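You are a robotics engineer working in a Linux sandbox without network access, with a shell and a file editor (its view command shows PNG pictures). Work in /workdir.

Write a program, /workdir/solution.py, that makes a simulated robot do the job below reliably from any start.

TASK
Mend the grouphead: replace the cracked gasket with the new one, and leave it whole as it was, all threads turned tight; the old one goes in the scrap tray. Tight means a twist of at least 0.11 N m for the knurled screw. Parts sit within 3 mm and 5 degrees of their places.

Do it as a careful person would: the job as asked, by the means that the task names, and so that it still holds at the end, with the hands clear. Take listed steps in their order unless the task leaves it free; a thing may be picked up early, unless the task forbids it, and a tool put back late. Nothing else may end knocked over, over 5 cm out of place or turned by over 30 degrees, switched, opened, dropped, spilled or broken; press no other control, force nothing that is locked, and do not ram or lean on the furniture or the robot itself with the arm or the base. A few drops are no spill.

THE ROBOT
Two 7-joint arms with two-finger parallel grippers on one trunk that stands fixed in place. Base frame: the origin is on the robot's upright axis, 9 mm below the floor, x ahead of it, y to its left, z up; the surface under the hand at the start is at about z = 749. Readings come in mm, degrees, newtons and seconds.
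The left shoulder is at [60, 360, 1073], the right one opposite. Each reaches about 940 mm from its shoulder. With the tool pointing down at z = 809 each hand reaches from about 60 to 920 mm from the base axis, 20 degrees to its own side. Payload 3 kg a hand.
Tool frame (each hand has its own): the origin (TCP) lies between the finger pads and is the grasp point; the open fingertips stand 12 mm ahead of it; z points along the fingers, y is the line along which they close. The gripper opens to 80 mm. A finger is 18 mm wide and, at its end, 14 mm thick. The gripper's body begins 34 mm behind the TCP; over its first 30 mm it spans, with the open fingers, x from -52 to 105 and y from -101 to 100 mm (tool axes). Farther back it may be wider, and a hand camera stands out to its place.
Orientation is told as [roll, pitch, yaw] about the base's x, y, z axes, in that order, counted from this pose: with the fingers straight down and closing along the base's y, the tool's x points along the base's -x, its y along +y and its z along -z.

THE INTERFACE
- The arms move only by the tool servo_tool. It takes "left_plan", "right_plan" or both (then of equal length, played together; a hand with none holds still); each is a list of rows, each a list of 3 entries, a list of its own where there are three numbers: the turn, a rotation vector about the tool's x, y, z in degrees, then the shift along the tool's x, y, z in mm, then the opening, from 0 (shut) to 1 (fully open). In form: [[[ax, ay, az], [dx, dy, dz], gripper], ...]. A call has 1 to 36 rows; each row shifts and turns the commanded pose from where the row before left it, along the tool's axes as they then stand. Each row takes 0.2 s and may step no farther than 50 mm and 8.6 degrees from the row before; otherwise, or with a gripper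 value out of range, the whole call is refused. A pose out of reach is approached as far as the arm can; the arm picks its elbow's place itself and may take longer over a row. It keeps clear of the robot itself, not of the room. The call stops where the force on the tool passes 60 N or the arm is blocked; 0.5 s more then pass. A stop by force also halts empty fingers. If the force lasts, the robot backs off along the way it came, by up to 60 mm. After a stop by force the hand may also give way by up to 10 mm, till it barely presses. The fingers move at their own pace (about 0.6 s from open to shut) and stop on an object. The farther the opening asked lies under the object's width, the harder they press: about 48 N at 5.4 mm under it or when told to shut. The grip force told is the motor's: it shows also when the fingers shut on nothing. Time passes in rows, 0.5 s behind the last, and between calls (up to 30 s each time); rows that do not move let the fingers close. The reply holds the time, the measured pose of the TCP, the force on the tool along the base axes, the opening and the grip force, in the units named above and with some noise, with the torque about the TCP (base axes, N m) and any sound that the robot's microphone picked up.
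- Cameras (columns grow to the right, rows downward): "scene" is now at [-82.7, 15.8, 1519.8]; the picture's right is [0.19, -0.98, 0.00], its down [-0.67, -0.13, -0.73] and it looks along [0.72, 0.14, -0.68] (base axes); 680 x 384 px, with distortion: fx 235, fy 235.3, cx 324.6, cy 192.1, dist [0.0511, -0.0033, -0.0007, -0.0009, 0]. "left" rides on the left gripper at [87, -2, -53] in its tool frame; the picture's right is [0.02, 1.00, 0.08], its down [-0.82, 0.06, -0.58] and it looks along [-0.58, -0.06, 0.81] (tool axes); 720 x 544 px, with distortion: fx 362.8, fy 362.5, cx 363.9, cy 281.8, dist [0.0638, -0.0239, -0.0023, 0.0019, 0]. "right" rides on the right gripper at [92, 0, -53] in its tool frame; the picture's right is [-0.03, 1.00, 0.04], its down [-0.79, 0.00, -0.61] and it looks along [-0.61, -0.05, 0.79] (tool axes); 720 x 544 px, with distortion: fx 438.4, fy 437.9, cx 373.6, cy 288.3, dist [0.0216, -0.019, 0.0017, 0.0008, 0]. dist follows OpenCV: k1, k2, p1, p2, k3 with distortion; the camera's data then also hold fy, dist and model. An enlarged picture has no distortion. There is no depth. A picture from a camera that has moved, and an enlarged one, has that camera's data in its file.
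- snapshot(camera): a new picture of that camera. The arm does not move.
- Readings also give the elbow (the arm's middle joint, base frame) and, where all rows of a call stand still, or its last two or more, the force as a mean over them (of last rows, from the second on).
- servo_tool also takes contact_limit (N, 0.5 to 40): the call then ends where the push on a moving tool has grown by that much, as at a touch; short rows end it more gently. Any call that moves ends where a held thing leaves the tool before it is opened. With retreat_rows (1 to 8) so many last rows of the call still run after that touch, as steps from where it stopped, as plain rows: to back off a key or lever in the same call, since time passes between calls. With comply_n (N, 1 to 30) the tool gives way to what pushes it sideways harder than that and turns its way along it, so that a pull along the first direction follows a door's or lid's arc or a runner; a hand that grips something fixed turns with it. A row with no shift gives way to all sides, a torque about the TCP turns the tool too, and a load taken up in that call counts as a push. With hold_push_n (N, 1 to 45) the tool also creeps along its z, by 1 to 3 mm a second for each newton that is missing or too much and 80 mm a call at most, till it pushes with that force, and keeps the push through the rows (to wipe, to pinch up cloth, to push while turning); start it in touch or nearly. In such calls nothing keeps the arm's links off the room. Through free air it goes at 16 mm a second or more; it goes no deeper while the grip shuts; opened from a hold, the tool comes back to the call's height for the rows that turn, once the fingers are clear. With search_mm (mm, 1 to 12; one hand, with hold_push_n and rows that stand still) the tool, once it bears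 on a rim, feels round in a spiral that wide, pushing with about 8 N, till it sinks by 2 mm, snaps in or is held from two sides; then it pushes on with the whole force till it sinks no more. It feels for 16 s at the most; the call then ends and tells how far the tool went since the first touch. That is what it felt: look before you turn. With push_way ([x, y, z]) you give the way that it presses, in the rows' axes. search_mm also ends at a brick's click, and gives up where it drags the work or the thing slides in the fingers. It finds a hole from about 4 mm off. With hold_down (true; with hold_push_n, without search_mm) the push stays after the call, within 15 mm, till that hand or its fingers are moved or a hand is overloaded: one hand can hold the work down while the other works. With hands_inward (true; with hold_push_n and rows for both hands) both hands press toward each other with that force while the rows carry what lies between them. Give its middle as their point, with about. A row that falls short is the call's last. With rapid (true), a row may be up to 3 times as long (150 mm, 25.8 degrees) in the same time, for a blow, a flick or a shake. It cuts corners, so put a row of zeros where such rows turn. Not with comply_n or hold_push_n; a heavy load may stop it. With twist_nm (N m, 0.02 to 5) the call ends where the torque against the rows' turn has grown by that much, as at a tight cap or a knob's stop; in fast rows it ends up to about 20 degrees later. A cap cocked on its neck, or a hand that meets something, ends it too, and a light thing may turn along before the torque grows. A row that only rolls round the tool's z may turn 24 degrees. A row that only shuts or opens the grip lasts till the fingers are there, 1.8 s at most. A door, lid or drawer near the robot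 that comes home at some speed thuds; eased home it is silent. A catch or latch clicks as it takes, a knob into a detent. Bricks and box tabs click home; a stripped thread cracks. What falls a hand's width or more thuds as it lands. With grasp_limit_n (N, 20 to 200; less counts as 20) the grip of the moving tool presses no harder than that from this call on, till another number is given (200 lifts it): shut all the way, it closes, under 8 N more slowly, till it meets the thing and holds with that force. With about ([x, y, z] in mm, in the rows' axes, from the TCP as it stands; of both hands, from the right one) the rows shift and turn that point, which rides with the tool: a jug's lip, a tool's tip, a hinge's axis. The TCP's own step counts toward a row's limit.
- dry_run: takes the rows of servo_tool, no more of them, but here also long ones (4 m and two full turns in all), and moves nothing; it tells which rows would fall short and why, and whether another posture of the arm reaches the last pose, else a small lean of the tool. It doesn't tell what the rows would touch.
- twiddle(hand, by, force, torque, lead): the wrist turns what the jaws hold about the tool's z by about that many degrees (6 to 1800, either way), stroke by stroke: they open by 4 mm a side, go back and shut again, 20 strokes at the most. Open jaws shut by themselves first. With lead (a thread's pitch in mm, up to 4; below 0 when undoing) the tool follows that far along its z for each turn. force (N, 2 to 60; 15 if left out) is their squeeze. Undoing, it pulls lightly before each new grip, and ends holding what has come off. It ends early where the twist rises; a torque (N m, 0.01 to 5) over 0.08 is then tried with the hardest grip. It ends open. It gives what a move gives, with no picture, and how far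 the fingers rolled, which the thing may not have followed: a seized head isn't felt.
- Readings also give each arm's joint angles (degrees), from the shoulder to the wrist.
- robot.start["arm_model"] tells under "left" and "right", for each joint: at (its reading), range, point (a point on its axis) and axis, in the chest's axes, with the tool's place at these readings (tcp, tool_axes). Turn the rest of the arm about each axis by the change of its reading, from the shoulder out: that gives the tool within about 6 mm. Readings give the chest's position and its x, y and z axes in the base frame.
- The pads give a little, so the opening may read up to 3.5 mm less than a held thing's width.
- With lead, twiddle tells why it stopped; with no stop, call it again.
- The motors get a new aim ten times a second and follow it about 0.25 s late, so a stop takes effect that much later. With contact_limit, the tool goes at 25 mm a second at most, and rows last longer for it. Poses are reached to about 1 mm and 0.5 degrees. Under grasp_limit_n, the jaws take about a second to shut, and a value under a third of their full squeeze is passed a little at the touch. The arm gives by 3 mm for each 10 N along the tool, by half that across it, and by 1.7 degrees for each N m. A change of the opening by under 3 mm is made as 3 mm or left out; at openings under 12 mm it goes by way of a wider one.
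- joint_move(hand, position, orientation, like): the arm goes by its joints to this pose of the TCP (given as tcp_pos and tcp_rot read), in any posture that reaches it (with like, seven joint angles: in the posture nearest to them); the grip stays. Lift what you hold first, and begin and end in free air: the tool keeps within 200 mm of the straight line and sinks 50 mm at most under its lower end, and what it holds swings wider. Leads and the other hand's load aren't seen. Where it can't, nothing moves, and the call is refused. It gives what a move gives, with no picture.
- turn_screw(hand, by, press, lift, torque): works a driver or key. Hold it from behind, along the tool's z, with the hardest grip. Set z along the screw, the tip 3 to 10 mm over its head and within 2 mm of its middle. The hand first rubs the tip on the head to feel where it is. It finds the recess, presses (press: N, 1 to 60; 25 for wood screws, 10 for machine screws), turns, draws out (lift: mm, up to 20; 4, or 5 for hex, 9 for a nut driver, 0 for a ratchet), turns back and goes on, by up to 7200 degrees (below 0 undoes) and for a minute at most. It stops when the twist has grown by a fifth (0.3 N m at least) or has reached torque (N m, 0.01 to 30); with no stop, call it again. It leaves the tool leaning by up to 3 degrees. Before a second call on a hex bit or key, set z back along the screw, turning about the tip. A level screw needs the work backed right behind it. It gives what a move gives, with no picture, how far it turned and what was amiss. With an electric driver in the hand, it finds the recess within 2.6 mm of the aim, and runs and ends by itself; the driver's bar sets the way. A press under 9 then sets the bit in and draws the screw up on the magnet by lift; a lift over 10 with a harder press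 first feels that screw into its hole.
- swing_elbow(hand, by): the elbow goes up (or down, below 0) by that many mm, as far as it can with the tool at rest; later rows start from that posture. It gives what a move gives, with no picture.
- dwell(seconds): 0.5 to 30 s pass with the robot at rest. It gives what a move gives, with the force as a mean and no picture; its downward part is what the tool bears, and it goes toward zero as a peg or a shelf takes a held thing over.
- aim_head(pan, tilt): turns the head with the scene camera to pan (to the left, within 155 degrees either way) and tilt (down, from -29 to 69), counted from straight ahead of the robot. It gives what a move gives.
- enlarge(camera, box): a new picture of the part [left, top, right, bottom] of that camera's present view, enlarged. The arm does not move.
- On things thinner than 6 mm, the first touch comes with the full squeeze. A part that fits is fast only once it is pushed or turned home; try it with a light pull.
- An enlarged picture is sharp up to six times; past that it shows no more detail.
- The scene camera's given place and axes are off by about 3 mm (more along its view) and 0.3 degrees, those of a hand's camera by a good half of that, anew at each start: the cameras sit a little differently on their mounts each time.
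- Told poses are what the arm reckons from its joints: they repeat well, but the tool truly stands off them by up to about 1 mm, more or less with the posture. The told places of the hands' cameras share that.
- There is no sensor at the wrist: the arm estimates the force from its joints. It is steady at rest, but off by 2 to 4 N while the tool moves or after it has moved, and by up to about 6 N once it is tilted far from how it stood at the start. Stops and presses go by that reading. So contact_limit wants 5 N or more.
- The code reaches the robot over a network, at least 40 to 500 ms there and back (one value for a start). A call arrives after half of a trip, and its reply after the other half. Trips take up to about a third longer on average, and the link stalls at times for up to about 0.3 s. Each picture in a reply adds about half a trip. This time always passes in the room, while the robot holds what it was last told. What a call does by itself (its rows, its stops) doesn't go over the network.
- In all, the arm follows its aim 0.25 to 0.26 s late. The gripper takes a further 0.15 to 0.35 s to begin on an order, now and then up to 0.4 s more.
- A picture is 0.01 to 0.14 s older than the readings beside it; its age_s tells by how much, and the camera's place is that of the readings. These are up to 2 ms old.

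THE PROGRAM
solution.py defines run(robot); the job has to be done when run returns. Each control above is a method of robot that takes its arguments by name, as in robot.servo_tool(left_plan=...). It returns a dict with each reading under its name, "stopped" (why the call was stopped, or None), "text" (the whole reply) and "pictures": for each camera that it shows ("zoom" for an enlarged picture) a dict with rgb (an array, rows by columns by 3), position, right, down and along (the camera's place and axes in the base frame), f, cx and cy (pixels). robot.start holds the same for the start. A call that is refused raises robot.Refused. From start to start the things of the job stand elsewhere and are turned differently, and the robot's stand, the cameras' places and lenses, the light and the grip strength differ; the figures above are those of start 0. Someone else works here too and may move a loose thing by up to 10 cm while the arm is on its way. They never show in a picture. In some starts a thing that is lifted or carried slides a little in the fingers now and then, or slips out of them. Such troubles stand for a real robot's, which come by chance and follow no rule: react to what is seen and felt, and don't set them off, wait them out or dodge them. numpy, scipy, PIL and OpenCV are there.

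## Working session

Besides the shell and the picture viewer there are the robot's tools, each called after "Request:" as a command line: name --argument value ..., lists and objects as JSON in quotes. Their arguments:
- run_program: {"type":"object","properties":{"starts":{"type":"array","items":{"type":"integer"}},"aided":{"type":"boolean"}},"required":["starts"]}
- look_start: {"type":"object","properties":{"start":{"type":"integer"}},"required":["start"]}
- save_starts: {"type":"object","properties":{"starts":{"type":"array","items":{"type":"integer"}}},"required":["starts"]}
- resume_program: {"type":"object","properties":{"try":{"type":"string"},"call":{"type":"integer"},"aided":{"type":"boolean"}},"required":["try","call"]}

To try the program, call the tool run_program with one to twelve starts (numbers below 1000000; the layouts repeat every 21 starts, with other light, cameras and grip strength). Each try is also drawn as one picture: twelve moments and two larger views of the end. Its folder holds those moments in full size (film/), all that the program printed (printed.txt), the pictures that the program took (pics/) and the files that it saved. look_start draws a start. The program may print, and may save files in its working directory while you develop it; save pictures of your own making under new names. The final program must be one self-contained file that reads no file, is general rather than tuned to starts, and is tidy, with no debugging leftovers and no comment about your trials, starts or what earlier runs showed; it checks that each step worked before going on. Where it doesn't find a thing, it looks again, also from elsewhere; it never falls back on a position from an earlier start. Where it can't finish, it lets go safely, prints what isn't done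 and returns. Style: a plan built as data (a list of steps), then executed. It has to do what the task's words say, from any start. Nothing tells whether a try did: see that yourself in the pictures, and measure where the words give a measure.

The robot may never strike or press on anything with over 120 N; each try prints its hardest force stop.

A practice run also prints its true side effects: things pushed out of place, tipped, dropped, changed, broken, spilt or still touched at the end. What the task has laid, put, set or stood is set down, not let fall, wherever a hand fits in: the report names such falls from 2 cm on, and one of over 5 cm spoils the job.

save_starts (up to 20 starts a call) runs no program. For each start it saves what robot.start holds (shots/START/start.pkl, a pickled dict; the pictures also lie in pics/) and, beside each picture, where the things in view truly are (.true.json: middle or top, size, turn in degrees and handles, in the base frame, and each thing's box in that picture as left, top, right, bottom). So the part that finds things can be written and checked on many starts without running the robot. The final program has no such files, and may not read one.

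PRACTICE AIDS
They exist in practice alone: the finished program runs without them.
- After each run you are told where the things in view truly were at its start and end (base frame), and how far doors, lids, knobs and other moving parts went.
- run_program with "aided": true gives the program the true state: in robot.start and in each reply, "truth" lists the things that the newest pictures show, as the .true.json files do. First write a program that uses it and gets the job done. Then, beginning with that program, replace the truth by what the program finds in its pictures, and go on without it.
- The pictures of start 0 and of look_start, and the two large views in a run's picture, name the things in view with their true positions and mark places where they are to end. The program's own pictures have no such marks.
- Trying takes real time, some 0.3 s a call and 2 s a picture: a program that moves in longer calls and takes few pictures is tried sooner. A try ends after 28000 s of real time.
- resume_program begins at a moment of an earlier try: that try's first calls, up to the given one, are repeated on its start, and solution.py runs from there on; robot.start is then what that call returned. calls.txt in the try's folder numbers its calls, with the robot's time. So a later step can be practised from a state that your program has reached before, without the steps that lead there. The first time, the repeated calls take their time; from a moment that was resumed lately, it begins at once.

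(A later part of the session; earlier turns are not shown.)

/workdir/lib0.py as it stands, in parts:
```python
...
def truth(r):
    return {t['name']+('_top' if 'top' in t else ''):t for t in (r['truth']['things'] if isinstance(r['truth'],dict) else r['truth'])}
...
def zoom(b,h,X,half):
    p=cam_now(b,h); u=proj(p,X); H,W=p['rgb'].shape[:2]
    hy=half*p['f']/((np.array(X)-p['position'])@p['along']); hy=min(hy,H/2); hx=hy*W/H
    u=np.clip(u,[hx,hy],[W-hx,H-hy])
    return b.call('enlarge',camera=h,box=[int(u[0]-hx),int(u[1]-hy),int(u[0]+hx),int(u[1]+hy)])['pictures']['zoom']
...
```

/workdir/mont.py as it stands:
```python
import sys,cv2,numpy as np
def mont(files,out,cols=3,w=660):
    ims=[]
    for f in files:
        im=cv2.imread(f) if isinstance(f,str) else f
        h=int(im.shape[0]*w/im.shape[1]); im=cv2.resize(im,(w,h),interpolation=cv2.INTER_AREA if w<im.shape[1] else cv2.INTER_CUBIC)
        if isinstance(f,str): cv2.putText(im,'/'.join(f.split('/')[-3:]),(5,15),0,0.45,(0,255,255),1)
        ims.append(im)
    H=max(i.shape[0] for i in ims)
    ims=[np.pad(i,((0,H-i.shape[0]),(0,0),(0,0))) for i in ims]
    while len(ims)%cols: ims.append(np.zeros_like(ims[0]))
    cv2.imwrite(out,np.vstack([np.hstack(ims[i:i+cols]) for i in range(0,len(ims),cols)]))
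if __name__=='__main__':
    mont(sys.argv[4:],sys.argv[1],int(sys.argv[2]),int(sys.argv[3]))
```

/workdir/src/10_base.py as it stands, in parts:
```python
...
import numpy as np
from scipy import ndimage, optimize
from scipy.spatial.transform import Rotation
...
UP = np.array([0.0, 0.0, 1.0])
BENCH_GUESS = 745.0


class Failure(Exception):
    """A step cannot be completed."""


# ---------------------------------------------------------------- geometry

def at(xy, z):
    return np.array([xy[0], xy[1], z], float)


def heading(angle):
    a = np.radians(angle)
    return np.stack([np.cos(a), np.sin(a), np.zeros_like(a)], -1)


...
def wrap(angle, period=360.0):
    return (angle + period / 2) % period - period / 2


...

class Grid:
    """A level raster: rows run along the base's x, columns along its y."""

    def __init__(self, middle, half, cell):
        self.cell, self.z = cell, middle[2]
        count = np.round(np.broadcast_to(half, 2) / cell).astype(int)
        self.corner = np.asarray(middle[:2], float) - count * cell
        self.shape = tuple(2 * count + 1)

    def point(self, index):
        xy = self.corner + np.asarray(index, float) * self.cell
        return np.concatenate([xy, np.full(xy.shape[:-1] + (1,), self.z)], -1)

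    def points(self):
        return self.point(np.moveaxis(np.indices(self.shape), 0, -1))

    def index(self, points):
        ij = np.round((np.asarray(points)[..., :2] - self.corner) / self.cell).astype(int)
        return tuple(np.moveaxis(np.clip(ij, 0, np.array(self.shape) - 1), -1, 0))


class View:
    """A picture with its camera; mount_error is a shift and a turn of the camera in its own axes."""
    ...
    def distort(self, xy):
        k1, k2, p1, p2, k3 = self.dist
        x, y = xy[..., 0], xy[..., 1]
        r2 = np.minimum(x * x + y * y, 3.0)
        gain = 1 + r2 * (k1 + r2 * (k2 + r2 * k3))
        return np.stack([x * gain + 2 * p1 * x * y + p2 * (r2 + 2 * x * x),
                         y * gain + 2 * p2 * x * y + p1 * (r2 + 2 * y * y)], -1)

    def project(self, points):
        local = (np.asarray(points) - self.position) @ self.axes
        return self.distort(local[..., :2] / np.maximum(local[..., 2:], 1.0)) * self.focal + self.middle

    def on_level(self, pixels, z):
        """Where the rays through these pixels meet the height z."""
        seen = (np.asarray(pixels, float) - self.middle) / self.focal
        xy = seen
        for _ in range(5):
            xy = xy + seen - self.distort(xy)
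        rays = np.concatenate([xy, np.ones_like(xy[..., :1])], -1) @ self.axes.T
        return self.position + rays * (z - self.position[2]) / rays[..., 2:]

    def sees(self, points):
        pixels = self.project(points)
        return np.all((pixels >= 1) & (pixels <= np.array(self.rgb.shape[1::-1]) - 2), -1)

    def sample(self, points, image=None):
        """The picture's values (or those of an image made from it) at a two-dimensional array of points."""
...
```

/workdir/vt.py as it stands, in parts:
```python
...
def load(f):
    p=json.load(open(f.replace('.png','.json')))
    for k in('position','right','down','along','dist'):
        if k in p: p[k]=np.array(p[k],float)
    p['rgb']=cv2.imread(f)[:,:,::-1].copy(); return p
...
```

Request:
run_program --starts '[2,5,6,8,9,10,11,12,13,14,15,17]' --aided true

```text
start 2: the program ran to its end; ended at 42 s after 28 calls; force stops 0; side effects: none; picture: runs/019_start2/film.png
truly, at the start (base frame, mm): 
truly, at the end (base frame, mm): 
0 1.9 [773.6 -13.2 855.3] 
80 77.9 [772.9 -13.2 884.3] 
-80 -75.0 [773.6 -13.8 854.4] 
-160 -152.0 [773.4 -13.4 874.5]

start 5: the program ran to its end; ended at 54 s after 28 calls; force stops 0; side effects: none; picture: runs/019_start5/film.png
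truly, at the start (base frame, mm): new gasket middle [857.0, -161.0, 747.0], turned 165.0 degrees; group screen middle [791.0, 78.0, 808.0], turned -83.0 degrees; knurled screw middle [791.0, 78.0, 816.0], turned -83.0 degrees; cracked gasket middle [791.0, 78.0, 796.0], turned -83.0 degrees; scrap tray top [754.0, 337.0, 747.0], turned -77.0 degrees; screw holder middle [711.0, -117.0, 751.0], turned -62.0 degrees; returned grouphead middle [817.0, 81.0, 783.0], turned -83.0 degrees; scrap tray middle [754.0, 337.0, 756.0], turned -77.0 degrees
truly, at the end (base frame, mm): new gasket middle [857.0, -161.0, 747.0], turned 165.0 degrees; group screen middle [791.0, 78.0, 808.0], turned -83.0 degrees; knurled screw middle [791.0, 78.0, 816.0], turned -83.0 degrees; cracked gasket middle [791.0, 78.0, 796.0], turned -83.0 degrees; scrap tray top [754.0, 337.0, 747.0], turned -77.0 degrees; screw holder middle [711.0, -117.0, 751.0], turned -62.0 degrees; returned grouphead middle [817.0, 81.0, 783.0], turned -83.0 degrees; leaflet middle [1100.0, -4.0, 865.0], turned -86.0 degrees; parts box middle [1190.0, -355.0, 780.0], turned -113.0 degrees
0 1.9 [791.1  78.3 866.3] 
80 77.8 [791.2  77.7 896.4] 
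-80 -74.3 [791.2  78.5 867. ] 
-160 -150.6 [791.   78.1 886.5]

start 6: the program ran to its end; ended at 41 s after 28 calls; force stops 0; side effects: none; picture: runs/019_start6/film.png
truly, at the start (base frame, mm): new gasket middle [813.0, -184.0, 748.0], turned -122.0 degrees; group screen middle [793.0, -33.0, 812.0], turned -90.0 degrees; knurled screw middle [793.0, -33.0, 820.0], turned -90.0 degrees; cracked gasket middle [793.0, -33.0, 799.0], turned -90.0 degrees; scrap tray top [775.0, 194.0, 748.0], turned -104.0 degrees; screw holder middle [700.0, -205.0, 752.0], turned -137.0 degrees; scrap tray middle [775.0, 194.0, 757.0], turned -104.0 degrees
truly, at the end (base frame, mm): new gasket middle [813.0, -184.0, 748.0], turned -122.0 degrees; group screen middle [793.0, -33.0, 812.0], turned -90.0 degrees; knurled screw middle [793.0, -33.0, 820.0], turned -90.0 degrees; cracked gasket middle [793.0, -33.0, 799.0], turned -90.0 degrees; scrap tray top [775.0, 194.0, 748.0], turned -104.0 degrees; screw holder middle [700.0, -205.0, 752.0], turned -137.0 degrees; returned grouphead middle [820.0, -33.0, 785.0], turned -90.0 degrees; leaflet middle [1052.0, -92.0, 871.0], turned -80.0 degrees; scrap tray middle [775.0, 194.0, 757.0], turned -104.0 degrees; parts box middle [1108.0, -494.0, 784.0], turned -54.0 degrees
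0 2.0 [784.6 -37.  869.5] 
80 78.3 [784.3 -37.1 899.4] 
-80 -74.9 [784.1 -37.5 871. ] 
-160 -151.7 [784.2 -37.3 889.9]

start 8: the program ran to its end; ended at 42 s after 28 calls; force stops 0; side effects: none; picture: runs/019_start8/film.png
truly, at the start (base frame, mm): new gasket middle [903.0, -219.0, 752.0], turned -131.0 degrees; group screen middle [790.0, -77.0, 813.0], turned -87.0 degrees; knurled screw middle [790.0, -77.0, 821.0], turned -87.0 degrees; cracked gasket middle [790.0, -77.0, 800.0], turned -87.0 degrees; scrap tray top [773.0, 160.0, 751.0], turned -98.0 degrees; screw holder middle [741.0, -265.0, 773.0], turned 111.0 degrees; scrap tray middle [773.0, 160.0, 760.0], turned -98.0 degrees; returned grouphead middle [816.0, -76.0, 787.0], turned -87.0 degrees
truly, at the end (base frame, mm): new gasket middle [903.0, -219.0, 752.0], turned -131.0 degrees; group screen middle [790.0, -77.0, 813.0], turned -87.0 degrees; knurled screw middle [790.0, -77.0, 821.0], turned -87.0 degrees; cracked gasket middle [790.0, -77.0, 800.0], turned -87.0 degrees; scrap tray top [773.0, 160.0, 751.0], turned -98.0 degrees; screw holder middle [741.0, -265.0, 773.0], turned 111.0 degrees; returned grouphead middle [816.0, -76.0, 787.0], turned -87.0 degrees; leaflet middle [1119.0, -9.0, 872.0], turned -82.0 degrees; scrap tray middle [773.0, 160.0, 760.0], turned -98.0 degrees; parts box middle [1159.0, -514.0, 786.0], turned -51.0 degrees
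0 1.9 [790.8 -77.5 870.3] 
80 77.6 [789.6 -78.  900.8] 
-80 -74.2 [790.  -77.6 871.3] 
-160 -150.7 [789.6 -77.7 891.5]

start 9: the program ran to its end; ended at 44 s after 28 calls; force stops 0; side effects: none; picture: runs/019_start9/film.png
truly, at the start (base frame, mm): new gasket middle [865.0, -214.0, 750.0], turned -60.0 degrees; group screen middle [779.0, -74.0, 809.0], turned -81.0 degrees; knurled screw middle [779.0, -74.0, 816.0], turned -81.0 degrees; cracked gasket middle [779.0, -74.0, 797.0], turned -81.0 degrees; scrap tray top [711.0, 170.0, 749.0], turned -92.0 degrees; scrap tray middle [711.0, 170.0, 759.0], turned -92.0 degrees; screw holder middle [753.0, -272.0, 770.0], turned 102.0 degrees
truly, at the end (base frame, mm): new gasket middle [865.0, -214.0, 750.0], turned -60.0 degrees; group screen middle [779.0, -74.0, 809.0], turned -81.0 degrees; knurled screw middle [779.0, -74.0, 816.0], turned -81.0 degrees; cracked gasket middle [779.0, -74.0, 797.0], turned -81.0 degrees; scrap tray top [711.0, 170.0, 749.0], turned -92.0 degrees; screw holder middle [753.0, -272.0, 770.0], turned 102.0 degrees; returned grouphead middle [804.0, -71.0, 784.0], turned -81.0 degrees; leaflet middle [1091.0, -24.0, 871.0], turned -76.0 degrees; parts box middle [1135.0, -495.0, 787.0], turned -111.0 degrees; scrap tray middle [711.0, 170.0, 759.0], turned -92.0 degrees
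0 2.2 [780.  -73.6 867.8] 
80 77.4 [779.1 -74.3 895.6] 
-80 -73.0 [779.1 -74.1 866. ] 
-160 -148.8 [779.1 -74.  885.9]

start 10: the program ran to its end; ended at 39 s after 28 calls; force stops 0; side effects: none; picture: runs/019_start10/film.png
truly, at the start (base frame, mm): new gasket middle [859.0, -396.0, 753.0], turned -179.0 degrees; group screen middle [781.0, -137.0, 812.0], turned -94.0 degrees; knurled screw middle [781.0, -137.0, 820.0], turned -94.0 degrees; cracked gasket middle [781.0, -137.0, 800.0], turned -94.0 degrees; scrap tray top [765.0, 110.0, 753.0], turned -93.0 degrees; screw holder middle [694.0, -335.0, 757.0], turned -142.0 degrees; scrap tray middle [765.0, 110.0, 762.0], turned -93.0 degrees; returned grouphead middle [806.0, -139.0, 787.0], turned -94.0 degrees
truly, at the end (base frame, mm): new gasket middle [859.0, -396.0, 753.0], turned -179.0 degrees; group screen middle [781.0, -137.0, 812.0], turned -94.0 degrees; knurled screw middle [781.0, -137.0, 820.0], turned -94.0 degrees; cracked gasket middle [781.0, -137.0, 800.0], turned -94.0 degrees; scrap tray top [765.0, 110.0, 753.0], turned -93.0 degrees; screw holder middle [694.0, -335.0, 757.0], turned -142.0 degrees; returned grouphead middle [806.0, -139.0, 787.0], turned -94.0 degrees; leaflet middle [1063.0, -184.0, 889.0], turned -106.0 degrees; parts box middle [1070.0, -606.0, 788.0], turned -44.0 degrees
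0 1.5 [ 781.2 -136.7  870.7] 
80 76.2 [ 780.4 -137.2  898.2] 
-80 -72.6 [ 780.9 -137.2  869. ] 
-160 -147.9 [ 781.4 -136.5  889.4]

start 11: the program ran to its end; ended at 42 s after 28 calls; force stops 0; side effects: none; picture: runs/019_start11/film.png
truly, at the start (base frame, mm): new gasket middle [802.0, -117.0, 747.0], turned 68.0 degrees; group screen middle [784.0, 129.0, 807.0], turned -75.0 degrees; knurled screw middle [784.0, 129.0, 816.0], turned -75.0 degrees; cracked gasket middle [784.0, 129.0, 795.0], turned -75.0 degrees; scrap tray top [725.0, 356.0, 747.0], turned -74.0 degrees; screw holder middle [682.0, -42.0, 750.0], turned -64.0 degrees; scrap tray middle [725.0, 356.0, 757.0], turned -74.0 degrees; returned grouphead middle [809.0, 135.0, 782.0], turned -75.0 degrees
truly, at the end (base frame, mm): new gasket middle [802.0, -117.0, 747.0], turned 68.0 degrees; group screen middle [784.0, 129.0, 807.0], turned -75.0 degrees; knurled screw middle [784.0, 129.0, 816.0], turned -75.0 degrees; cracked gasket middle [784.0, 129.0, 795.0], turned -75.0 degrees; scrap tray top [725.0, 356.0, 747.0], turned -74.0 degrees; screw holder middle [682.0, -42.0, 750.0], turned -64.0 degrees; returned grouphead middle [809.0, 135.0, 782.0], turned -75.0 degrees; leaflet middle [1042.0, 86.0, 881.0], turned -77.0 degrees
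0 1.6 [784.1 129.2 864.6] 
80 76.3 [784.5 128.9 895.4] 
-80 -72.7 [784.2 129.  865.1] 
-160 -148.4 [784.7 129.  885.3]

start 12: the program ran to its end; ended at 37 s after 28 calls; force stops 0; side effects: none; picture: runs/019_start12/film.png
truly, at the start (base frame, mm): new gasket middle [684.0, -436.0, 747.0], turned -149.0 degrees; group screen middle [753.0, -141.0, 809.0], turned -94.0 degrees; knurled screw middle [753.0, -141.0, 818.0], turned -94.0 degrees; cracked gasket middle [753.0, -141.0, 797.0], turned -94.0 degrees; scrap tray top [737.0, 122.0, 747.0], turned -84.0 degrees; screw holder middle [606.0, -316.0, 751.0], turned -97.0 degrees; scrap tray middle [737.0, 122.0, 757.0], turned -84.0 degrees; returned grouphead middle [780.0, -143.0, 783.0], turned -94.0 degrees
truly, at the end (base frame, mm): new gasket middle [684.0, -436.0, 747.0], turned -149.0 degrees; group screen middle [753.0, -141.0, 809.0], turned -94.0 degrees; knurled screw middle [753.0, -141.0, 818.0], turned -94.0 degrees; cracked gasket middle [753.0, -141.0, 797.0], turned -94.0 degrees; scrap tray top [737.0, 122.0, 747.0], turned -84.0 degrees; screw holder middle [606.0, -316.0, 751.0], turned -97.0 degrees; returned grouphead middle [780.0, -143.0, 783.0], turned -94.0 degrees; leaflet middle [1002.0, -236.0, 871.0], turned -104.0 degrees
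0 1.9 [ 753.  -140.7  866.2] 
80 75.4 [ 753.3 -141.6  897.5] 
-80 -71.9 [ 753.1 -141.   867.7] 
-160 -146.0 [ 752.6 -141.3  888.1]

start 13: the program ran to its end; ended at 48 s after 28 calls; force stops 0; side effects: none; picture: runs/019_start13/film.png
truly, at the start (base frame, mm): new gasket middle [792.0, -73.0, 750.0], turned 21.0 degrees; group screen middle [748.0, 180.0, 813.0], turned -77.0 degrees; knurled screw middle [748.0, 180.0, 822.0], turned -77.0 degrees; cracked gasket middle [748.0, 180.0, 801.0], turned -77.0 degrees; scrap tray top [702.0, 412.0, 750.0], turned -93.0 degrees; screw holder middle [694.0, -30.0, 754.0], turned -45.0 degrees; scrap tray middle [702.0, 412.0, 760.0], turned -93.0 degrees; returned grouphead middle [774.0, 186.0, 787.0], turned -77.0 degrees
truly, at the end (base frame, mm): new gasket middle [792.0, -73.0, 750.0], turned 21.0 degrees; group screen middle [748.0, 180.0, 813.0], turned -77.0 degrees; knurled screw middle [748.0, 180.0, 822.0], turned -77.0 degrees; cracked gasket middle [748.0, 180.0, 801.0], turned -77.0 degrees; scrap tray top [702.0, 412.0, 750.0], turned -93.0 degrees; screw holder middle [694.0, -30.0, 754.0], turned -45.0 degrees; returned grouphead middle [774.0, 186.0, 787.0], turned -77.0 degrees; leaflet middle [1059.0, 125.0, 873.0], turned -76.0 degrees; parts box middle [1156.0, -198.0, 785.0], turned -107.0 degrees; scrap tray middle [702.0, 412.0, 760.0], turned -93.0 degrees
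0 1.9 [748.4 180.1 871.9] 
80 75.2 [748.2 179.7 901.2] 
-80 -71.8 [747.7 179.7 871.5] 
-160 -145.8 [748.2 180.  892.2]

start 14: the program ran to its end; ended at 41 s after 28 calls; force stops 0; side effects: none; picture: runs/019_start14/film.png
truly, at the start (base frame, mm): new gasket middle [884.0, -110.0, 736.0], turned -153.0 degrees; group screen middle [754.0, 40.0, 793.0], turned -88.0 degrees; knurled screw middle [754.0, 40.0, 801.0], turned -88.0 degrees; cracked gasket middle [754.0, 40.0, 782.0], turned -88.0 degrees; scrap tray top [720.0, 264.0, 736.0], turned -95.0 degrees; screw holder middle [705.0, -101.0, 740.0], turned -144.0 degrees; returned grouphead middle [779.0, 41.0, 769.0], turned -88.0 degrees; scrap tray middle [720.0, 264.0, 747.0], turned -95.0 degrees
truly, at the end (base frame, mm): new gasket middle [884.0, -110.0, 736.0], turned -153.0 degrees; group screen middle [754.0, 40.0, 793.0], turned -88.0 degrees; knurled screw middle [754.0, 40.0, 801.0], turned -88.0 degrees; cracked gasket middle [754.0, 40.0, 782.0], turned -88.0 degrees; scrap tray top [720.0, 264.0, 736.0], turned -95.0 degrees; screw holder middle [705.0, -101.0, 740.0], turned -144.0 degrees; returned grouphead middle [779.0, 41.0, 769.0], turned -88.0 degrees; leaflet middle [1077.0, 91.0, 861.0], turned -90.0 degrees; parts box middle [1061.0, -431.0, 770.0], turned -47.0 degrees; scrap tray middle [720.0, 264.0, 747.0], turned -95.0 degrees
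0 2.5 [754.   39.1 849.4] 
80 76.8 [754.6  39.9 879.5] 
-80 -72.4 [753.9  39.7 849.9] 
-160 -147.9 [754.2  39.6 869.9]

start 15: the program ran to its end; ended at 15 s after 12 calls; force stops 0; side effects: none; picture: runs/019_start15/film.png
truly, at the start (base frame, mm): 
truly, at the end (base frame, mm):

start 17: the program ran to its end; ended at 45 s after 28 calls; force stops 0; side effects: none; picture: runs/019_start17/film.png
truly, at the start (base frame, mm): new gasket middle [799.0, -156.0, 754.0], turned 179.0 degrees; group screen middle [750.0, 8.0, 816.0], turned -86.0 degrees; knurled screw middle [750.0, 8.0, 824.0], turned -86.0 degrees; cracked gasket middle [750.0, 8.0, 803.0], turned -86.0 degrees; scrap tray top [718.0, 245.0, 753.0], turned -70.0 degrees; screw holder middle [674.0, -185.0, 758.0], turned -135.0 degrees; scrap tray middle [718.0, 245.0, 763.0], turned -70.0 degrees; returned grouphead middle [777.0, 9.0, 790.0], turned -86.0 degrees
truly, at the end (base frame, mm): new gasket middle [799.0, -156.0, 754.0], turned 179.0 degrees; group screen middle [750.0, 8.0, 816.0], turned -86.0 degrees; knurled screw middle [750.0, 8.0, 824.0], turned -86.0 degrees; cracked gasket middle [750.0, 8.0, 803.0], turned -86.0 degrees; scrap tray top [718.0, 245.0, 753.0], turned -70.0 degrees; screw holder middle [674.0, -185.0, 758.0], turned -135.0 degrees; returned grouphead middle [777.0, 9.0, 790.0], turned -86.0 degrees; leaflet middle [1038.0, -36.0, 881.0], turned -88.0 degrees; parts box middle [1077.0, -429.0, 789.0], turned -123.0 degrees; scrap tray middle [718.0, 245.0, 763.0], turned -70.0 degrees
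0 3.0 [750.7   7.6 873.6] 
80 78.2 [750.8   8.7 903.8] 
-80 -72.4 [750.4   7.9 873.7] 
-160 -149.1 [750.2   8.1 893.3]
```

```bash
cd /workdir; ls runs/019_start2 runs/019_start2/pics/*.png | tr '\n' ' '
F=(); for s in 2 8 15; do Z=($(ls runs/019_start$s/pics/*zoom.png)); F+=(${Z[0]}); done; python3 mont.py /tmp/a.png 3 600 ${F[@]}
F=(); for s in 2 5 8 11 17; do Z=($(ls runs/019_start$s/pics/*zoom.png)); F+=(${Z[3]}); done;  for s in 2 5 8 11 17; do Z=($(ls runs/019_start$s/pics/*zoom.png)); F+=(${Z[6]}); done; for s in 2 5 8 11 17; do Z=($(ls runs/019_start$s/pics/*zoom.png)); F+=(${Z[7]}); done; python3 mont.py /tmp/b.png 5 360 ${F[@]}; python3 -c "
import cv2,numpy as np; cv2.imwrite('/tmp/m.png',np.vstack([cv2.imread('/tmp/a.png'),cv2.imread('/tmp/b.png')]))"
```

```text
runs/019_start2/pics/000_left.png runs/019_start2/pics/000_right.png runs/019_start2/pics/000_scene.png runs/019_start2/pics/002_left.png runs/019_start2/pics/004_right.png runs/019_start2/pics/009_scene.png runs/019_start2/pics/010_zoom.png runs/019_start2/pics/011_zoom.png runs/019_start2/pics/012_zoom.png runs/019_start2/pics/013_scene.png runs/019_start2/pics/015_right.png runs/019_start2/pics/016_zoom.png runs/019_start2/pics/019_zoom.png runs/019_start2/pics/021_zoom.png runs/019_start2/pics/024_zoom.png runs/019_start2/pics/026_zoom.png runs/019_start2/pics/033_right.png  runs/019_start2: calls.txt film film.png pics printed.txt solution.py truth.json 
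```

View /tmp/m.png

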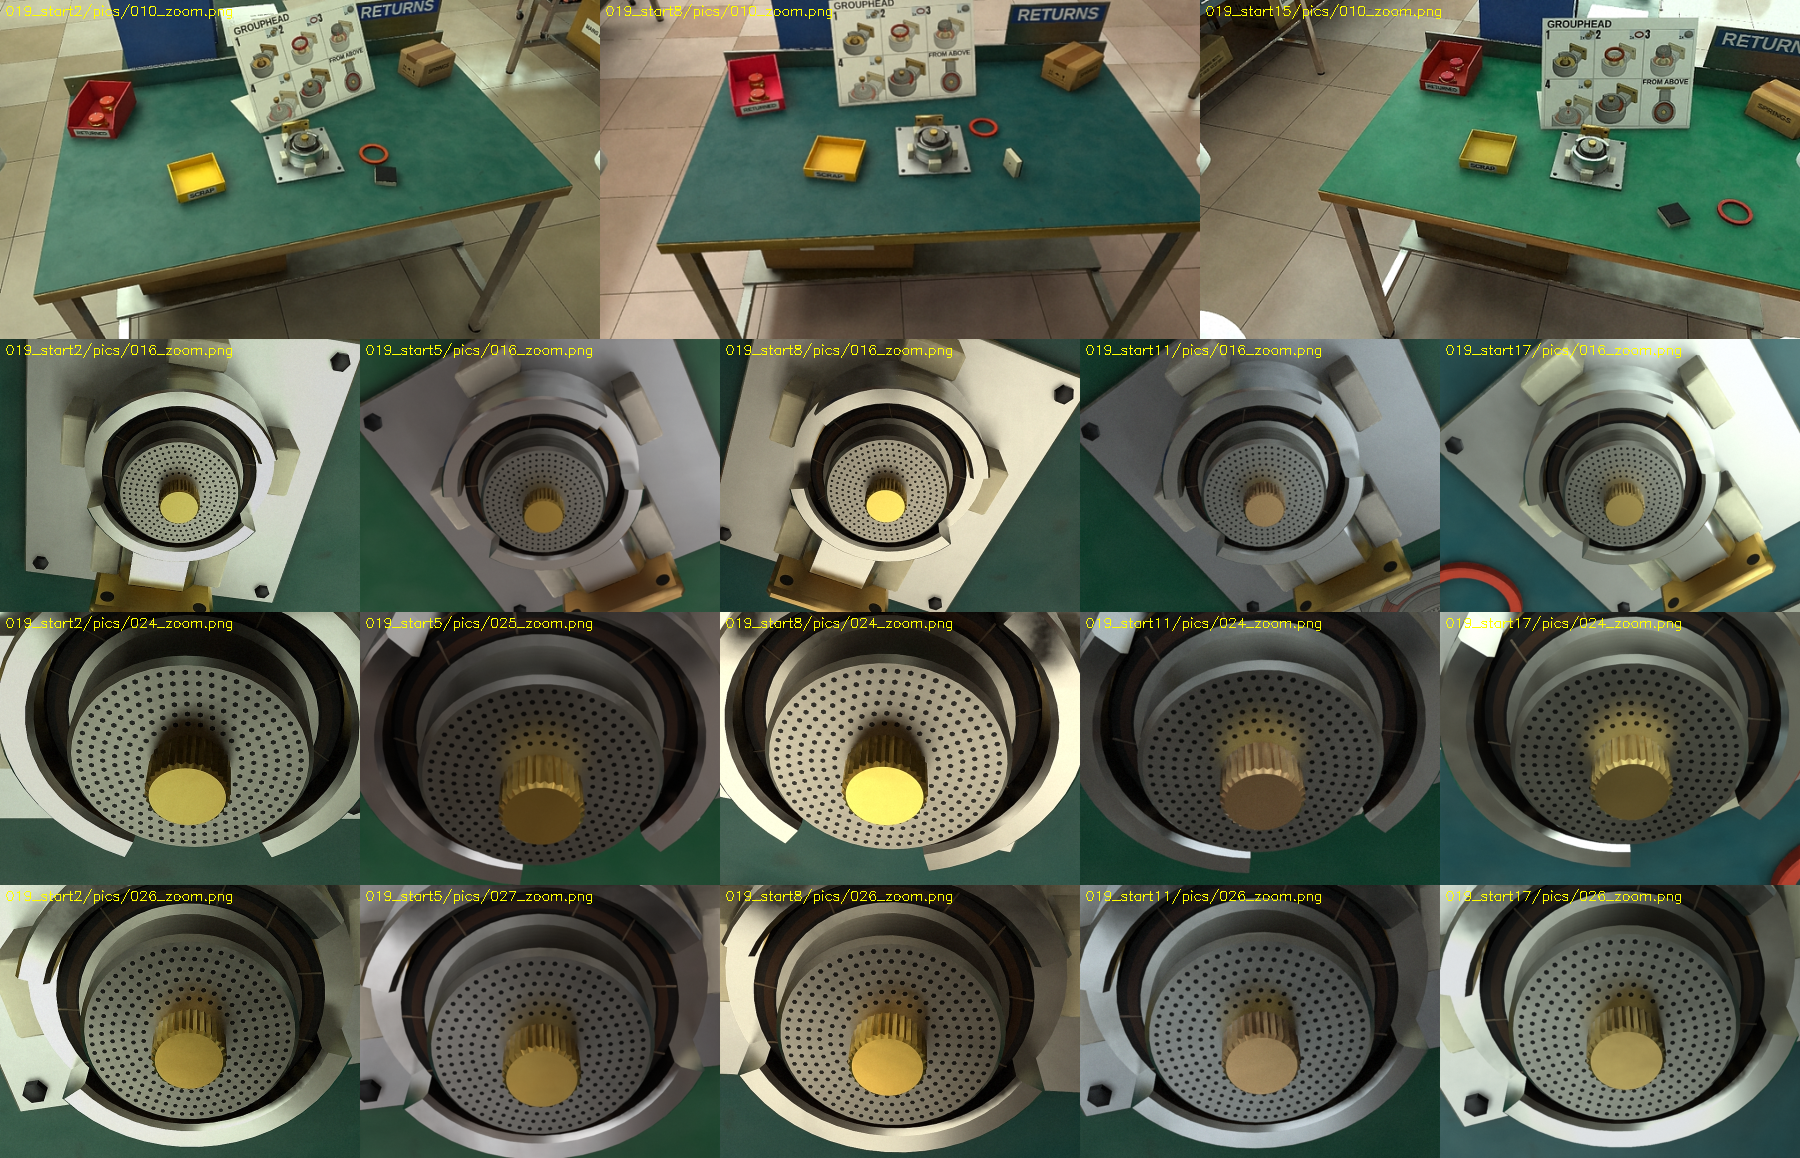

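```bash
cd /workdir; cat > dev.py <<'E'
import glob,json,cv2,numpy as np
for f in sorted(glob.glob('/workdir/src/*.py')): exec(compile(open(f).read(),f,'exec'))
from mont import mont
def L(f,err=np.zeros(6)):
    p=json.load(open(f.replace('.png','.json'))); p['rgb']=cv2.imread(f)[:,:,::-1].copy(); return View(p,err)
def Z(run): return sorted(glob.glob(f'/workdir/runs/{run}/pics/*zoom.png'))
DS=[2,5,6,8,9,10,11,12,13,14,17]
def TR(s): return json.load(open(f'/workdir/runs/019_start{s}/truth.json'))
E
cat > /tmp/t.py <<'E'
import sys; sys.path.insert(0,'/workdir')
exec(open('/workdir/dev.py').read())
def dots(view,c,half=40):
    g=Grid(c,half,0.2)
    im=np.log(view.sample(g.points(),view.rgb.mean(2))+8)
    d=cv2.GaussianBlur(im,(0,0),2.0)
    top=cv2.morphologyEx(d,cv2.MORPH_BLACKHAT,cv2.getStructuringElement(cv2.MORPH_ELLIPSE,(13,13)))
    pk=(top==ndimage.maximum_filter(top,9))&(top>0.15)
    return g.point(np.argwhere(pk)),top[pk]
for s in (2,6,8,14):
    T=TR(s); c=at(T['group screen']['centre'],T['group screen']['foot_top_z'][1])
    v=L(Z(f'019_start{s}')[5]); P,w=dots(v,c)
    P=P[np.linalg.norm(P-c,axis=1)<32][:,:2]
    best=max(((abs(np.exp(2j*np.pi*np.linalg.norm(P-c[:2]-[dx,dy],axis=1)/p).sum()),dx,dy,p) for dx in np.arange(-5,5,.15) for dy in np.arange(-5,5,.15) for p in np.arange(2.3,3.4,.05)))
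    m=c[:2]+best[1:3]; r=np.linalg.norm(P-m,axis=1); a=np.degrees(np.arctan2(*(P-m).T[::-1]))
    o=np.argsort(r); groups=np.split(o,np.where(np.diff(r[o])>0.8)[0]+1)
    print(s,T['new gasket']['size'],T.get('returned grouphead',{}).get('size'),T['group screen']['yaw'],np.round(best,2))
    for g in groups:
        if len(g)>8:
            n=max(range(10,80),key=lambda n:abs(np.exp(1j*n*np.radians(a[g])).sum()))
            print('   r %.2f sd %.2f n %d N %d'%(np.median(r[g]),r[g].std(),len(g),n))
E
python3 /tmp/t.py
```

```text
2 [73.0, 71.0, 8.0] None -76.0 [242.5    0.85   1.3    2.55]
   r 11.43 sd 0.08 n 19 N 27
   r 13.99 sd 0.09 n 27 N 33
   r 16.57 sd 0.08 n 40 N 40
   r 19.13 sd 0.08 n 46 N 46
   r 21.73 sd 0.08 n 52 N 52
   r 24.30 sd 0.08 n 58 N 58
   r 28.55 sd 1.41 n 25 N 79
6 [77.0, 75.0, 9.0] None -90.0 [248.08  -0.35  -1.4    2.75]
   r 12.30 sd 0.10 n 20 N 27
   r 15.10 sd 0.12 n 29 N 33
   r 17.87 sd 0.08 n 40 N 40
   r 20.67 sd 0.07 n 46 N 46
   r 23.44 sd 0.07 n 52 N 52
   r 26.24 sd 0.06 n 58 N 58
   r 29.33 sd 0.74 n 22 N 77
8 [74.0, 72.0, 9.0] None -87.0 [246.41  -2.3   -1.55   2.65]
   r 11.70 sd 0.08 n 19 N 27
   r 14.35 sd 0.06 n 27 N 33
   r 17.02 sd 0.07 n 40 N 40
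   r 19.68 sd 0.06 n 46 N 46
   r 22.31 sd 0.08 n 52 N 52
   r 24.97 sd 0.09 n 58 N 58
   r 28.01 sd 0.82 n 14 N 35
14 [69.0, 67.0, 8.0] None -88.0 [243.43   0.4    1.3    2.45]
   r 10.85 sd 0.09 n 19 N 27
   r 13.25 sd 0.13 n 29 N 33
   r 15.71 sd 0.07 n 40 N 40
   r 18.17 sd 0.08 n 46 N 46
   r 20.58 sd 0.09 n 52 N 52
   r 23.05 sd 0.08 n 58 N 58
   r 25.59 sd 0.59 n 16 N 70
   r 30.72 sd 1.44 n 17 N 49
```

```bash
cd /workdir; python3 - <<'E'
s=open('src/10_base.py').read()
a=s.index('    def on_level'); e=s.index('    def sees')
s=s[:a]+'''    def rays(self, pixels):
        seen = (np.asarray(pixels, float) - self.middle) / self.focal
        xy = seen
        for _ in range(5 if self.dist.any() else 0):
            xy = xy + seen - self.distort(xy)
        return np.concatenate([xy, np.ones_like(xy[..., :1])], -1) @ self.axes.T

'''+s[e:]
s=s.replace('''BENCH_GUESS = 745.0
''','''BENCH_GUESS = 745.0

# The grouphead's proportions. Its actual size is measured as a factor on them; heights count from the bench.
PERFORATION_RADII = 11.5 + 2.6 * np.arange(6)
SCREEN_TOP, SCREEN_HEIGHT, SCREEN_RADIUS = 72.0, 15.2, 27.8
HEAD_RADIUS, HEAD_HEIGHT, THREAD_LENGTH, THREAD_PITCH = 9.0, 10.0, 7.3, 1.0
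POST_TOP, POST_RADIUS, BORE_RADIUS = 70.0, 11.0, 2.7
SEAT, RIM_TOP, BODY_RADIUS, PLATE_TOP = 48.0, 63.0, 46.0, 8.0
GASKET_OUTER, GASKET_INNER, GASKET_HEIGHT = 36.3, 28.6, 8.6
GASKET_MIDDLE = (GASKET_OUTER + GASKET_INNER) / 2
''')
s=s.replace('''class Grid:''','''def disc(radius):
    size = 2 * int(round(radius)) + 1
    return cv2.getStructuringElement(cv2.MORPH_ELLIPSE, (size, size))


@dataclass
class Round:
    """Where a round part is: a point on its axis, and the axis."""
    middle: np.ndarray
    normal: np.ndarray

    @property
    def tilt(self):
        return float(np.degrees(np.arccos(min(1.0, self.normal[2]))))

    def spokes(self, angles):
        level = heading(np.asarray(angles, float))
        spokes = level - (level @ self.normal)[..., None] * self.normal
        return spokes / np.linalg.norm(spokes, axis=-1, keepdims=True)


class Grid:''')
open('src/10_base.py','w').write(s)
E
cat > src/20_vision.py <<'E'
# ---------------------------------------------------------------- finding things in pictures

def channels(view):
    return np.moveaxis(cv2.GaussianBlur(view.rgb.astype(np.float32), (0, 0), 0.8), -1, 0)


def redness(view):
    r, g, b = channels(view)
    return np.clip((r - 2 * g + b) / (r + g + b + 30) / 0.3, -0.6, 1.0)


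def darkness(view):
    return -np.log(np.minimum(channels(view).max(0), 130) + 20) / 0.6


def yellowness(view):
    r, g, b = channels(view)
    return (np.minimum(r, 1.3 * g) - b) / (r + g + b + 30)


def mat_mask(view, middle):
    """The pixels that show the bench's mat, whose tint is the commonest one around the given point."""
    r, g, b = channels(view)
    tint = np.log((0.7 * g + 0.3 * b + 15) / (r + 15))
    points = Grid(middle, (170, 400), 5.0).points()
    seen = view.sees(points)
    usual_tint, usual_light = (np.median(view.sample(points, image)[seen]) for image in (tint, g))
    return (tint > 0.06 + 0.35 * usual_tint) & (g > 0.35 * usual_light)


def largest_blob(mask):
    labels, count = ndimage.label(mask)
    return labels == 1 + np.argmax(np.bincount(labels.ravel())[1:]) if count else np.zeros(mask.shape, bool)


def filled_hull(mask):
    hull = np.zeros(mask.shape, np.uint8)
    if mask.any():
        cv2.fillConvexPoly(hull, cv2.convexHull(cv2.findNonZero(mask.astype(np.uint8))), 1)
    return hull


def axis_distance(view, pixels, part, lifts=0.0):
    """How far from the part's axis the pixels lie, on planes that are lifted along that axis."""
    rays = view.rays(pixels)
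    lifts = np.broadcast_to(lifts, len(rays))[:, None]
    depth = ((part.middle - view.position) @ part.normal + lifts) / (rays @ part.normal)[:, None]
    return np.linalg.norm(view.position + rays * depth - part.middle - lifts * part.normal, axis=1)


def fit_round(view, pixels, radii, guess, lifts=0.0, slack=0.3):
    """The pose of a round part from pixels on circles round its axis, and their misfits."""
    across = guess.spokes([0, 90])

    def pose(v):
        normal = guess.normal + v[3:] @ across / 30
        return Round(guess.middle + v[:3], normal / np.linalg.norm(normal))

    def misfit(v):
        return np.concatenate([axis_distance(view, pixels, pose(v), lifts) - radii, 0.01 * v])

    fit = optimize.least_squares(misfit, np.zeros(5), loss="cauchy", f_scale=slack, max_nfev=60)
    return pose(fit.x), np.abs(fit.fun[:-5])


def find_perforations(view, guess, search):
    """The pixels of the largest dense field of small dark dots."""
    grid = Grid(guess, search + 30, 0.25)
    light = cv2.GaussianBlur(np.log(view.sample(grid.points(), view.rgb.mean(2)) + 10), (0, 0), 1.9)
    xx, yy, xy = (cv2.Sobel(light, cv2.CV_32F, *order, ksize=3) for order in ((2, 0), (0, 2), (1, 1)))
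    mean, spread = (xx + yy) / 2, np.hypot((xx - yy) / 2, xy)
    pit = mean - spread
    index = np.argwhere((mean == ndimage.maximum_filter(mean, 7)) & (pit > 0.06) & (spread < 0.5 * mean))
    dots = grid.point(index)
    if len(dots) < 60:
        return None
    strength = pit[tuple(index.T)]
    near = spatial.cKDTree(dots).query_pairs(4.2, output_type="ndarray")
    near = near[np.abs(np.log(strength[near[:, 0]] / strength[near[:, 1]])) < 0.4]
    for _ in range(2):
        near = near[(np.bincount(near.ravel(), minlength=len(dots))[near] >= 3).all(1)]
    links = sparse.coo_matrix((np.ones(len(near)), tuple(near.T)), (len(dots),) * 2)
    labels = sparse.csgraph.connected_components(links, directed=False)[1]
    field = dots[labels == np.bincount(labels).argmax()]
    return field if len(field) >= 60 else None


def find_screen(view, guess, size, search=15.0):
    """The screen's top face from its rings of perforations, with their pixels and nominal radii; or None."""
    dots = find_perforations(view, guess, search)
    if dots is None:
        return None
    pixels = view.project(dots)
    hull = spatial.ConvexHull(dots[:, :2]).vertices
    screen = Round(at(cv2.minEnclosingCircle(dots[:, :2].astype(np.float32))[0], guess[2]), UP)
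    for slack in (1.0, 0.2):
        screen, _ = fit_round(view, pixels[hull], size * PERFORATION_RADII[-1], screen, slack=slack)
    for _ in range(3):
        seen = axis_distance(view, pixels, screen) / size
        radii = PERFORATION_RADII[np.abs(seen[:, None] - PERFORATION_RADII).argmin(1)]
        screen, misfit = fit_round(view, pixels, size * radii, screen)
    good = misfit < 0.35
    return (screen, pixels[good], radii[good]) if good.mean() > 0.75 else None


def calibrate(sightings, guess):
    """The camera's mounting error, the screen's middle and the grouphead's size from several views of the screen."""
    doubt = np.array([2.0, 2.0, 3.0, 0.2, 0.2, 0.2])

    def misfit(v):
        screen = Round(guess + v[6:9], UP)
        parts = [(axis_distance(View(view.picture, v[:6]), pixels, screen) - (1 + v[9] / 100) * radii) / 0.8
                 for view, pixels, radii in sightings]
        return np.concatenate(parts + [v[:6] / doubt])

    v = optimize.least_squares(misfit, np.zeros(10)).x
    return v[:6], guess + v[6:9], 1 + v[9] / 100


def fit_gasket(view, likeness, guess, size, reach=6.0):
    """Fits a gasket's outline to an image that is high on the gasket. Gives it and the share of outline seen."""
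    angles = np.arange(0.0, 360.0, 5.0)
    outward = np.repeat([1.0, -1.0], len(angles))
    radii = size * np.where(outward > 0, GASKET_OUTER, GASKET_INNER)
    gasket, share = guess, 0.0
    for span in (reach, reach, 0.6 * reach, 2.0, 1.5):
        spokes = np.tile(gasket.spokes(angles), (2, 1))
        facing = outward * np.sum(spokes * (view.position - gasket.middle - radii[:, None] * spokes), 1) > 0
        lifts = np.where(facing, -1, 1) * size * (GASKET_HEIGHT / 2 - 0.5)
        steps = np.arange(-span, span, 0.15)
        lines = (gasket.middle + lifts[:, None] * gasket.normal)[:, None] \
            + (radii[:, None] + outward[:, None] * steps)[..., None] * spokes[:, None]
        fall = -ndimage.gaussian_filter1d(view.sample(lines, likeness), 3.0, axis=1, order=1, mode="nearest") / 0.15
        edge = lines[np.arange(len(lines)), fall.argmax(1)]
        clear = (fall.max(1) > 0.2) & view.sees(edge)
        if clear.sum() < 30:
            return guess, 0.0
        gasket, misfit = fit_round(view, view.project(edge[clear]), radii[clear], gasket, lifts[clear], span / 4)
        share = np.sum(misfit < 0.8) / len(edge)
    return gasket, share


def find_gasket(view, colour, guess, size, search):
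    """The best gasket of this colour within search of the guess, or None."""
    likeness = colour(view)
    grid = Grid(guess, np.asarray(search) + 50.0, 2.0)
    points = grid.points()
    ridge = cv2.morphologyEx(view.sample(points, likeness), cv2.MORPH_TOPHAT, disc(6)) * view.sees(points)
    ridge = np.minimum(ridge, 0.8)
    radius = 2.0 * np.hypot(*(np.indices((51, 51)) - 25)) / size
    band, rest = np.abs(radius - GASKET_MIDDLE) < 5, radius < 18
    score = cv2.filter2D(ridge, -1, (band / band.sum() - 0.5 * rest / rest.sum()).astype(np.float32),
                         borderType=cv2.BORDER_CONSTANT)
    score[np.any(np.abs(points - guess)[..., :2] > search, -1)] = 0
    peaks = np.argwhere((score == ndimage.maximum_filter(score, 9)) & (score > 0.15))
    fits = [fit_gasket(view, likeness, Round(grid.point(peak), UP), size)
            for peak in sorted(peaks, key=lambda p: -score[tuple(p)])[:4]]
    fits = [fit for fit in fits if fit[1] > 0.55]
    return max(fits, key=lambda fit: fit[1])[0] if fits else None


def find_tray(view, guess, search):
    """The scrap tray's middle at the bench's height, the bearing of a side and its width; or None."""
    grid = Grid(guess, np.asarray(search) + 100.0, 2.0)
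    yellow = yellowness(view) > 0.2
    outlines = []
    for lift in (2.0, TRAY_HEIGHT):
        points = grid.points() + lift * UP
        mask = ((view.sample(points, yellow) > 0.5) & view.sees(points)).astype(np.uint8)
        core = largest_blob(cv2.erode(cv2.morphologyEx(mask, cv2.MORPH_CLOSE, disc(8)), disc(14)))
        if not core.any():
            return None
        middle = grid.point(np.argwhere(core).mean(0))
        mask = cv2.morphologyEx(mask, cv2.MORPH_OPEN, disc(1))
        outlines.append(filled_hull(mask * (np.linalg.norm((points - middle)[..., :2], axis=-1) < 125)))
    footprint = np.argwhere(outlines[0] & outlines[1]).astype(np.float32)
    if len(footprint) < 1500:
        return None
    middle, sides, angle = cv2.minAreaRect(footprint)
    if not 95 < 2 * min(sides) <= 2 * max(sides) < 160 or max(sides) > 1.18 * min(sides):
        return None
    return grid.point(middle), angle, sum(sides)


def find_fixture(grid, mat):
    """Roughly where the grouphead is: the nearest thing on the mat that is as broad as its base plate."""
    things = cv2.morphologyEx((~mat).astype(np.uint8), cv2.MORPH_CLOSE, disc(10 / grid.cell))
    things = ndimage.binary_fill_holes(things & cv2.erode(filled_hull(mat), disc(20 / grid.cell)))
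    depth = ndimage.distance_transform_edt(things) * grid.cell
    return depth


def plate_bearing(view, middle):
    """The bearing of the base plate's straight edges, within 45 degrees of straight ahead."""
    grid = Grid(middle, 140, 0.7)
    points = grid.points()
    r, g, b = np.moveaxis(view.sample(points), -1, 0)
    edges = cv2.Canny(np.uint8(cv2.GaussianBlur(70 * np.log(r / 10 + 1), (0, 0), 1.5)), 15, 30)
    radius = np.linalg.norm(points - middle, axis=-1)
    marks = (points - middle)[(edges > 0) & ndimage.binary_erosion(view.sees(points), iterations=4) & (radius > 65)]
    angles = np.arange(-45.0, 45.0, 0.5)

    def straightness(angle):
        counts = [np.histogram(marks @ heading(angle + turn), np.arange(65, 125, 0.7))[0] for turn in (0, 90, 180, 270)]
        return sum(np.convolve(count, [1, 2, 1]).max() for count in counts)

    return float(max(angles, key=straightness))


E
sed -i 's/from scipy import ndimage, optimize$/from scipy import ndimage, optimize, sparse, spatial/; s/^BENCH_GUESS = 745.0/BENCH_GUESS, TRAY_HEIGHT = 745.0, 27.0/' src/10_base.py
cat > /tmp/t.py <<'E'
import sys,time; sys.path.insert(0,'/workdir')
exec(open('/workdir/dev.py').read())
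np.set_printoptions(precision=2,suppress=True,linewidth=200)
ims=[]
for s in DS:
    T=TR(s); c=at(T['group screen']['centre'],T['group screen']['foot_top_z'][1]); z=Z(f'019_start{s}'); S=[]; t0=time.time()
    for i in range(3,8):
        v=L(z[i]); f=find_screen(v,c+([15,-10,15] if i==3 else [3,2,-6]),1.0,40 if i==3 else 15)
        if f is None: print('none',s,i); continue
        S.append((v,f[1],f[2]))
    e,m,size=calibrate(S,c); tab=T['new gasket']['foot_top_z'][0]
    hv=[f for f in sorted(glob.glob(f'runs/019_start{s}/pics/*.png')) if 'left' in f or 'right' in f]
    print(s,[len(x[1]) for x in S],e,m-c,'s %.3f'%size,'%.1f %.1f'%(T['new gasket']['size'][0]/size,(c[2]-tab)/size),'yaw',plate_bearing(L(hv[-2],e),at(c,tab+8))-T['group screen']['yaw']-90)
    g=np.array(T['new gasket']['centre']); v=L(hv[-1]); r=find_gasket(v,redness,g+[20,10,0],size,60)
    v=L(z[0]); r2=find_gasket(v,redness,np.array([780,0,tab+4]),size,(230,600)); tr=find_tray(v,np.array([750,0,tab]),(170,550))
    print('    ring',r and (r.middle-g,round(r.tilt,1)),r2 and (r2.middle-g,round(r2.tilt,1)),'tray',tr and (tr[0][:2]-T['scrap tray']['centre'][:2],round(wrap(tr[1]-T['scrap tray']['yaw'],90),1),round(tr[2]-T['scrap tray']['size'][0])),round(time.time()-t0,1))
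    grid=Grid([800,0,745],(400,700),4.0); mat=largest_blob((v.sample(grid.points(),mat_mask(v,[750,0,745]))>.5)&v.sees(grid.points()))
    d=find_fixture(grid,mat); im=np.dstack([mat*100,d*3,(d>68)*255]).clip(0,255).astype(np.uint8); ims.append(im[::-1,::-1].copy())
mont(ims,'/tmp/m.png',4,351)
E
python3 /tmp/t.py
```

```text
2 [241, 227, 241, 231, 240] [-2.42  0.67 -0.23 -0.14  0.28  0.09] [-0.22 -0.38  0.9 ] s 0.993 73.5 72.5 yaw 0.5Traceback (most recent call last):
  File "/tmp/t.py", line 16, in <module>
    print('    ring',r and (r.middle-g,round(r.tilt,1)),r2 and (r2.middle-g,round(r2.tilt,1)),'tray',tr and (tr[0][:2]-T['scrap tray']['centre'][:2],round(wrap(tr[1]-T['scrap tray']['yaw'],90),1),round(tr[2]-T['scrap tray']['size'][0])),round(time.time()-t0,1))
                                                                                                                       ~^^^^^^^^^^^^^^
KeyError: 'scrap tray'
```

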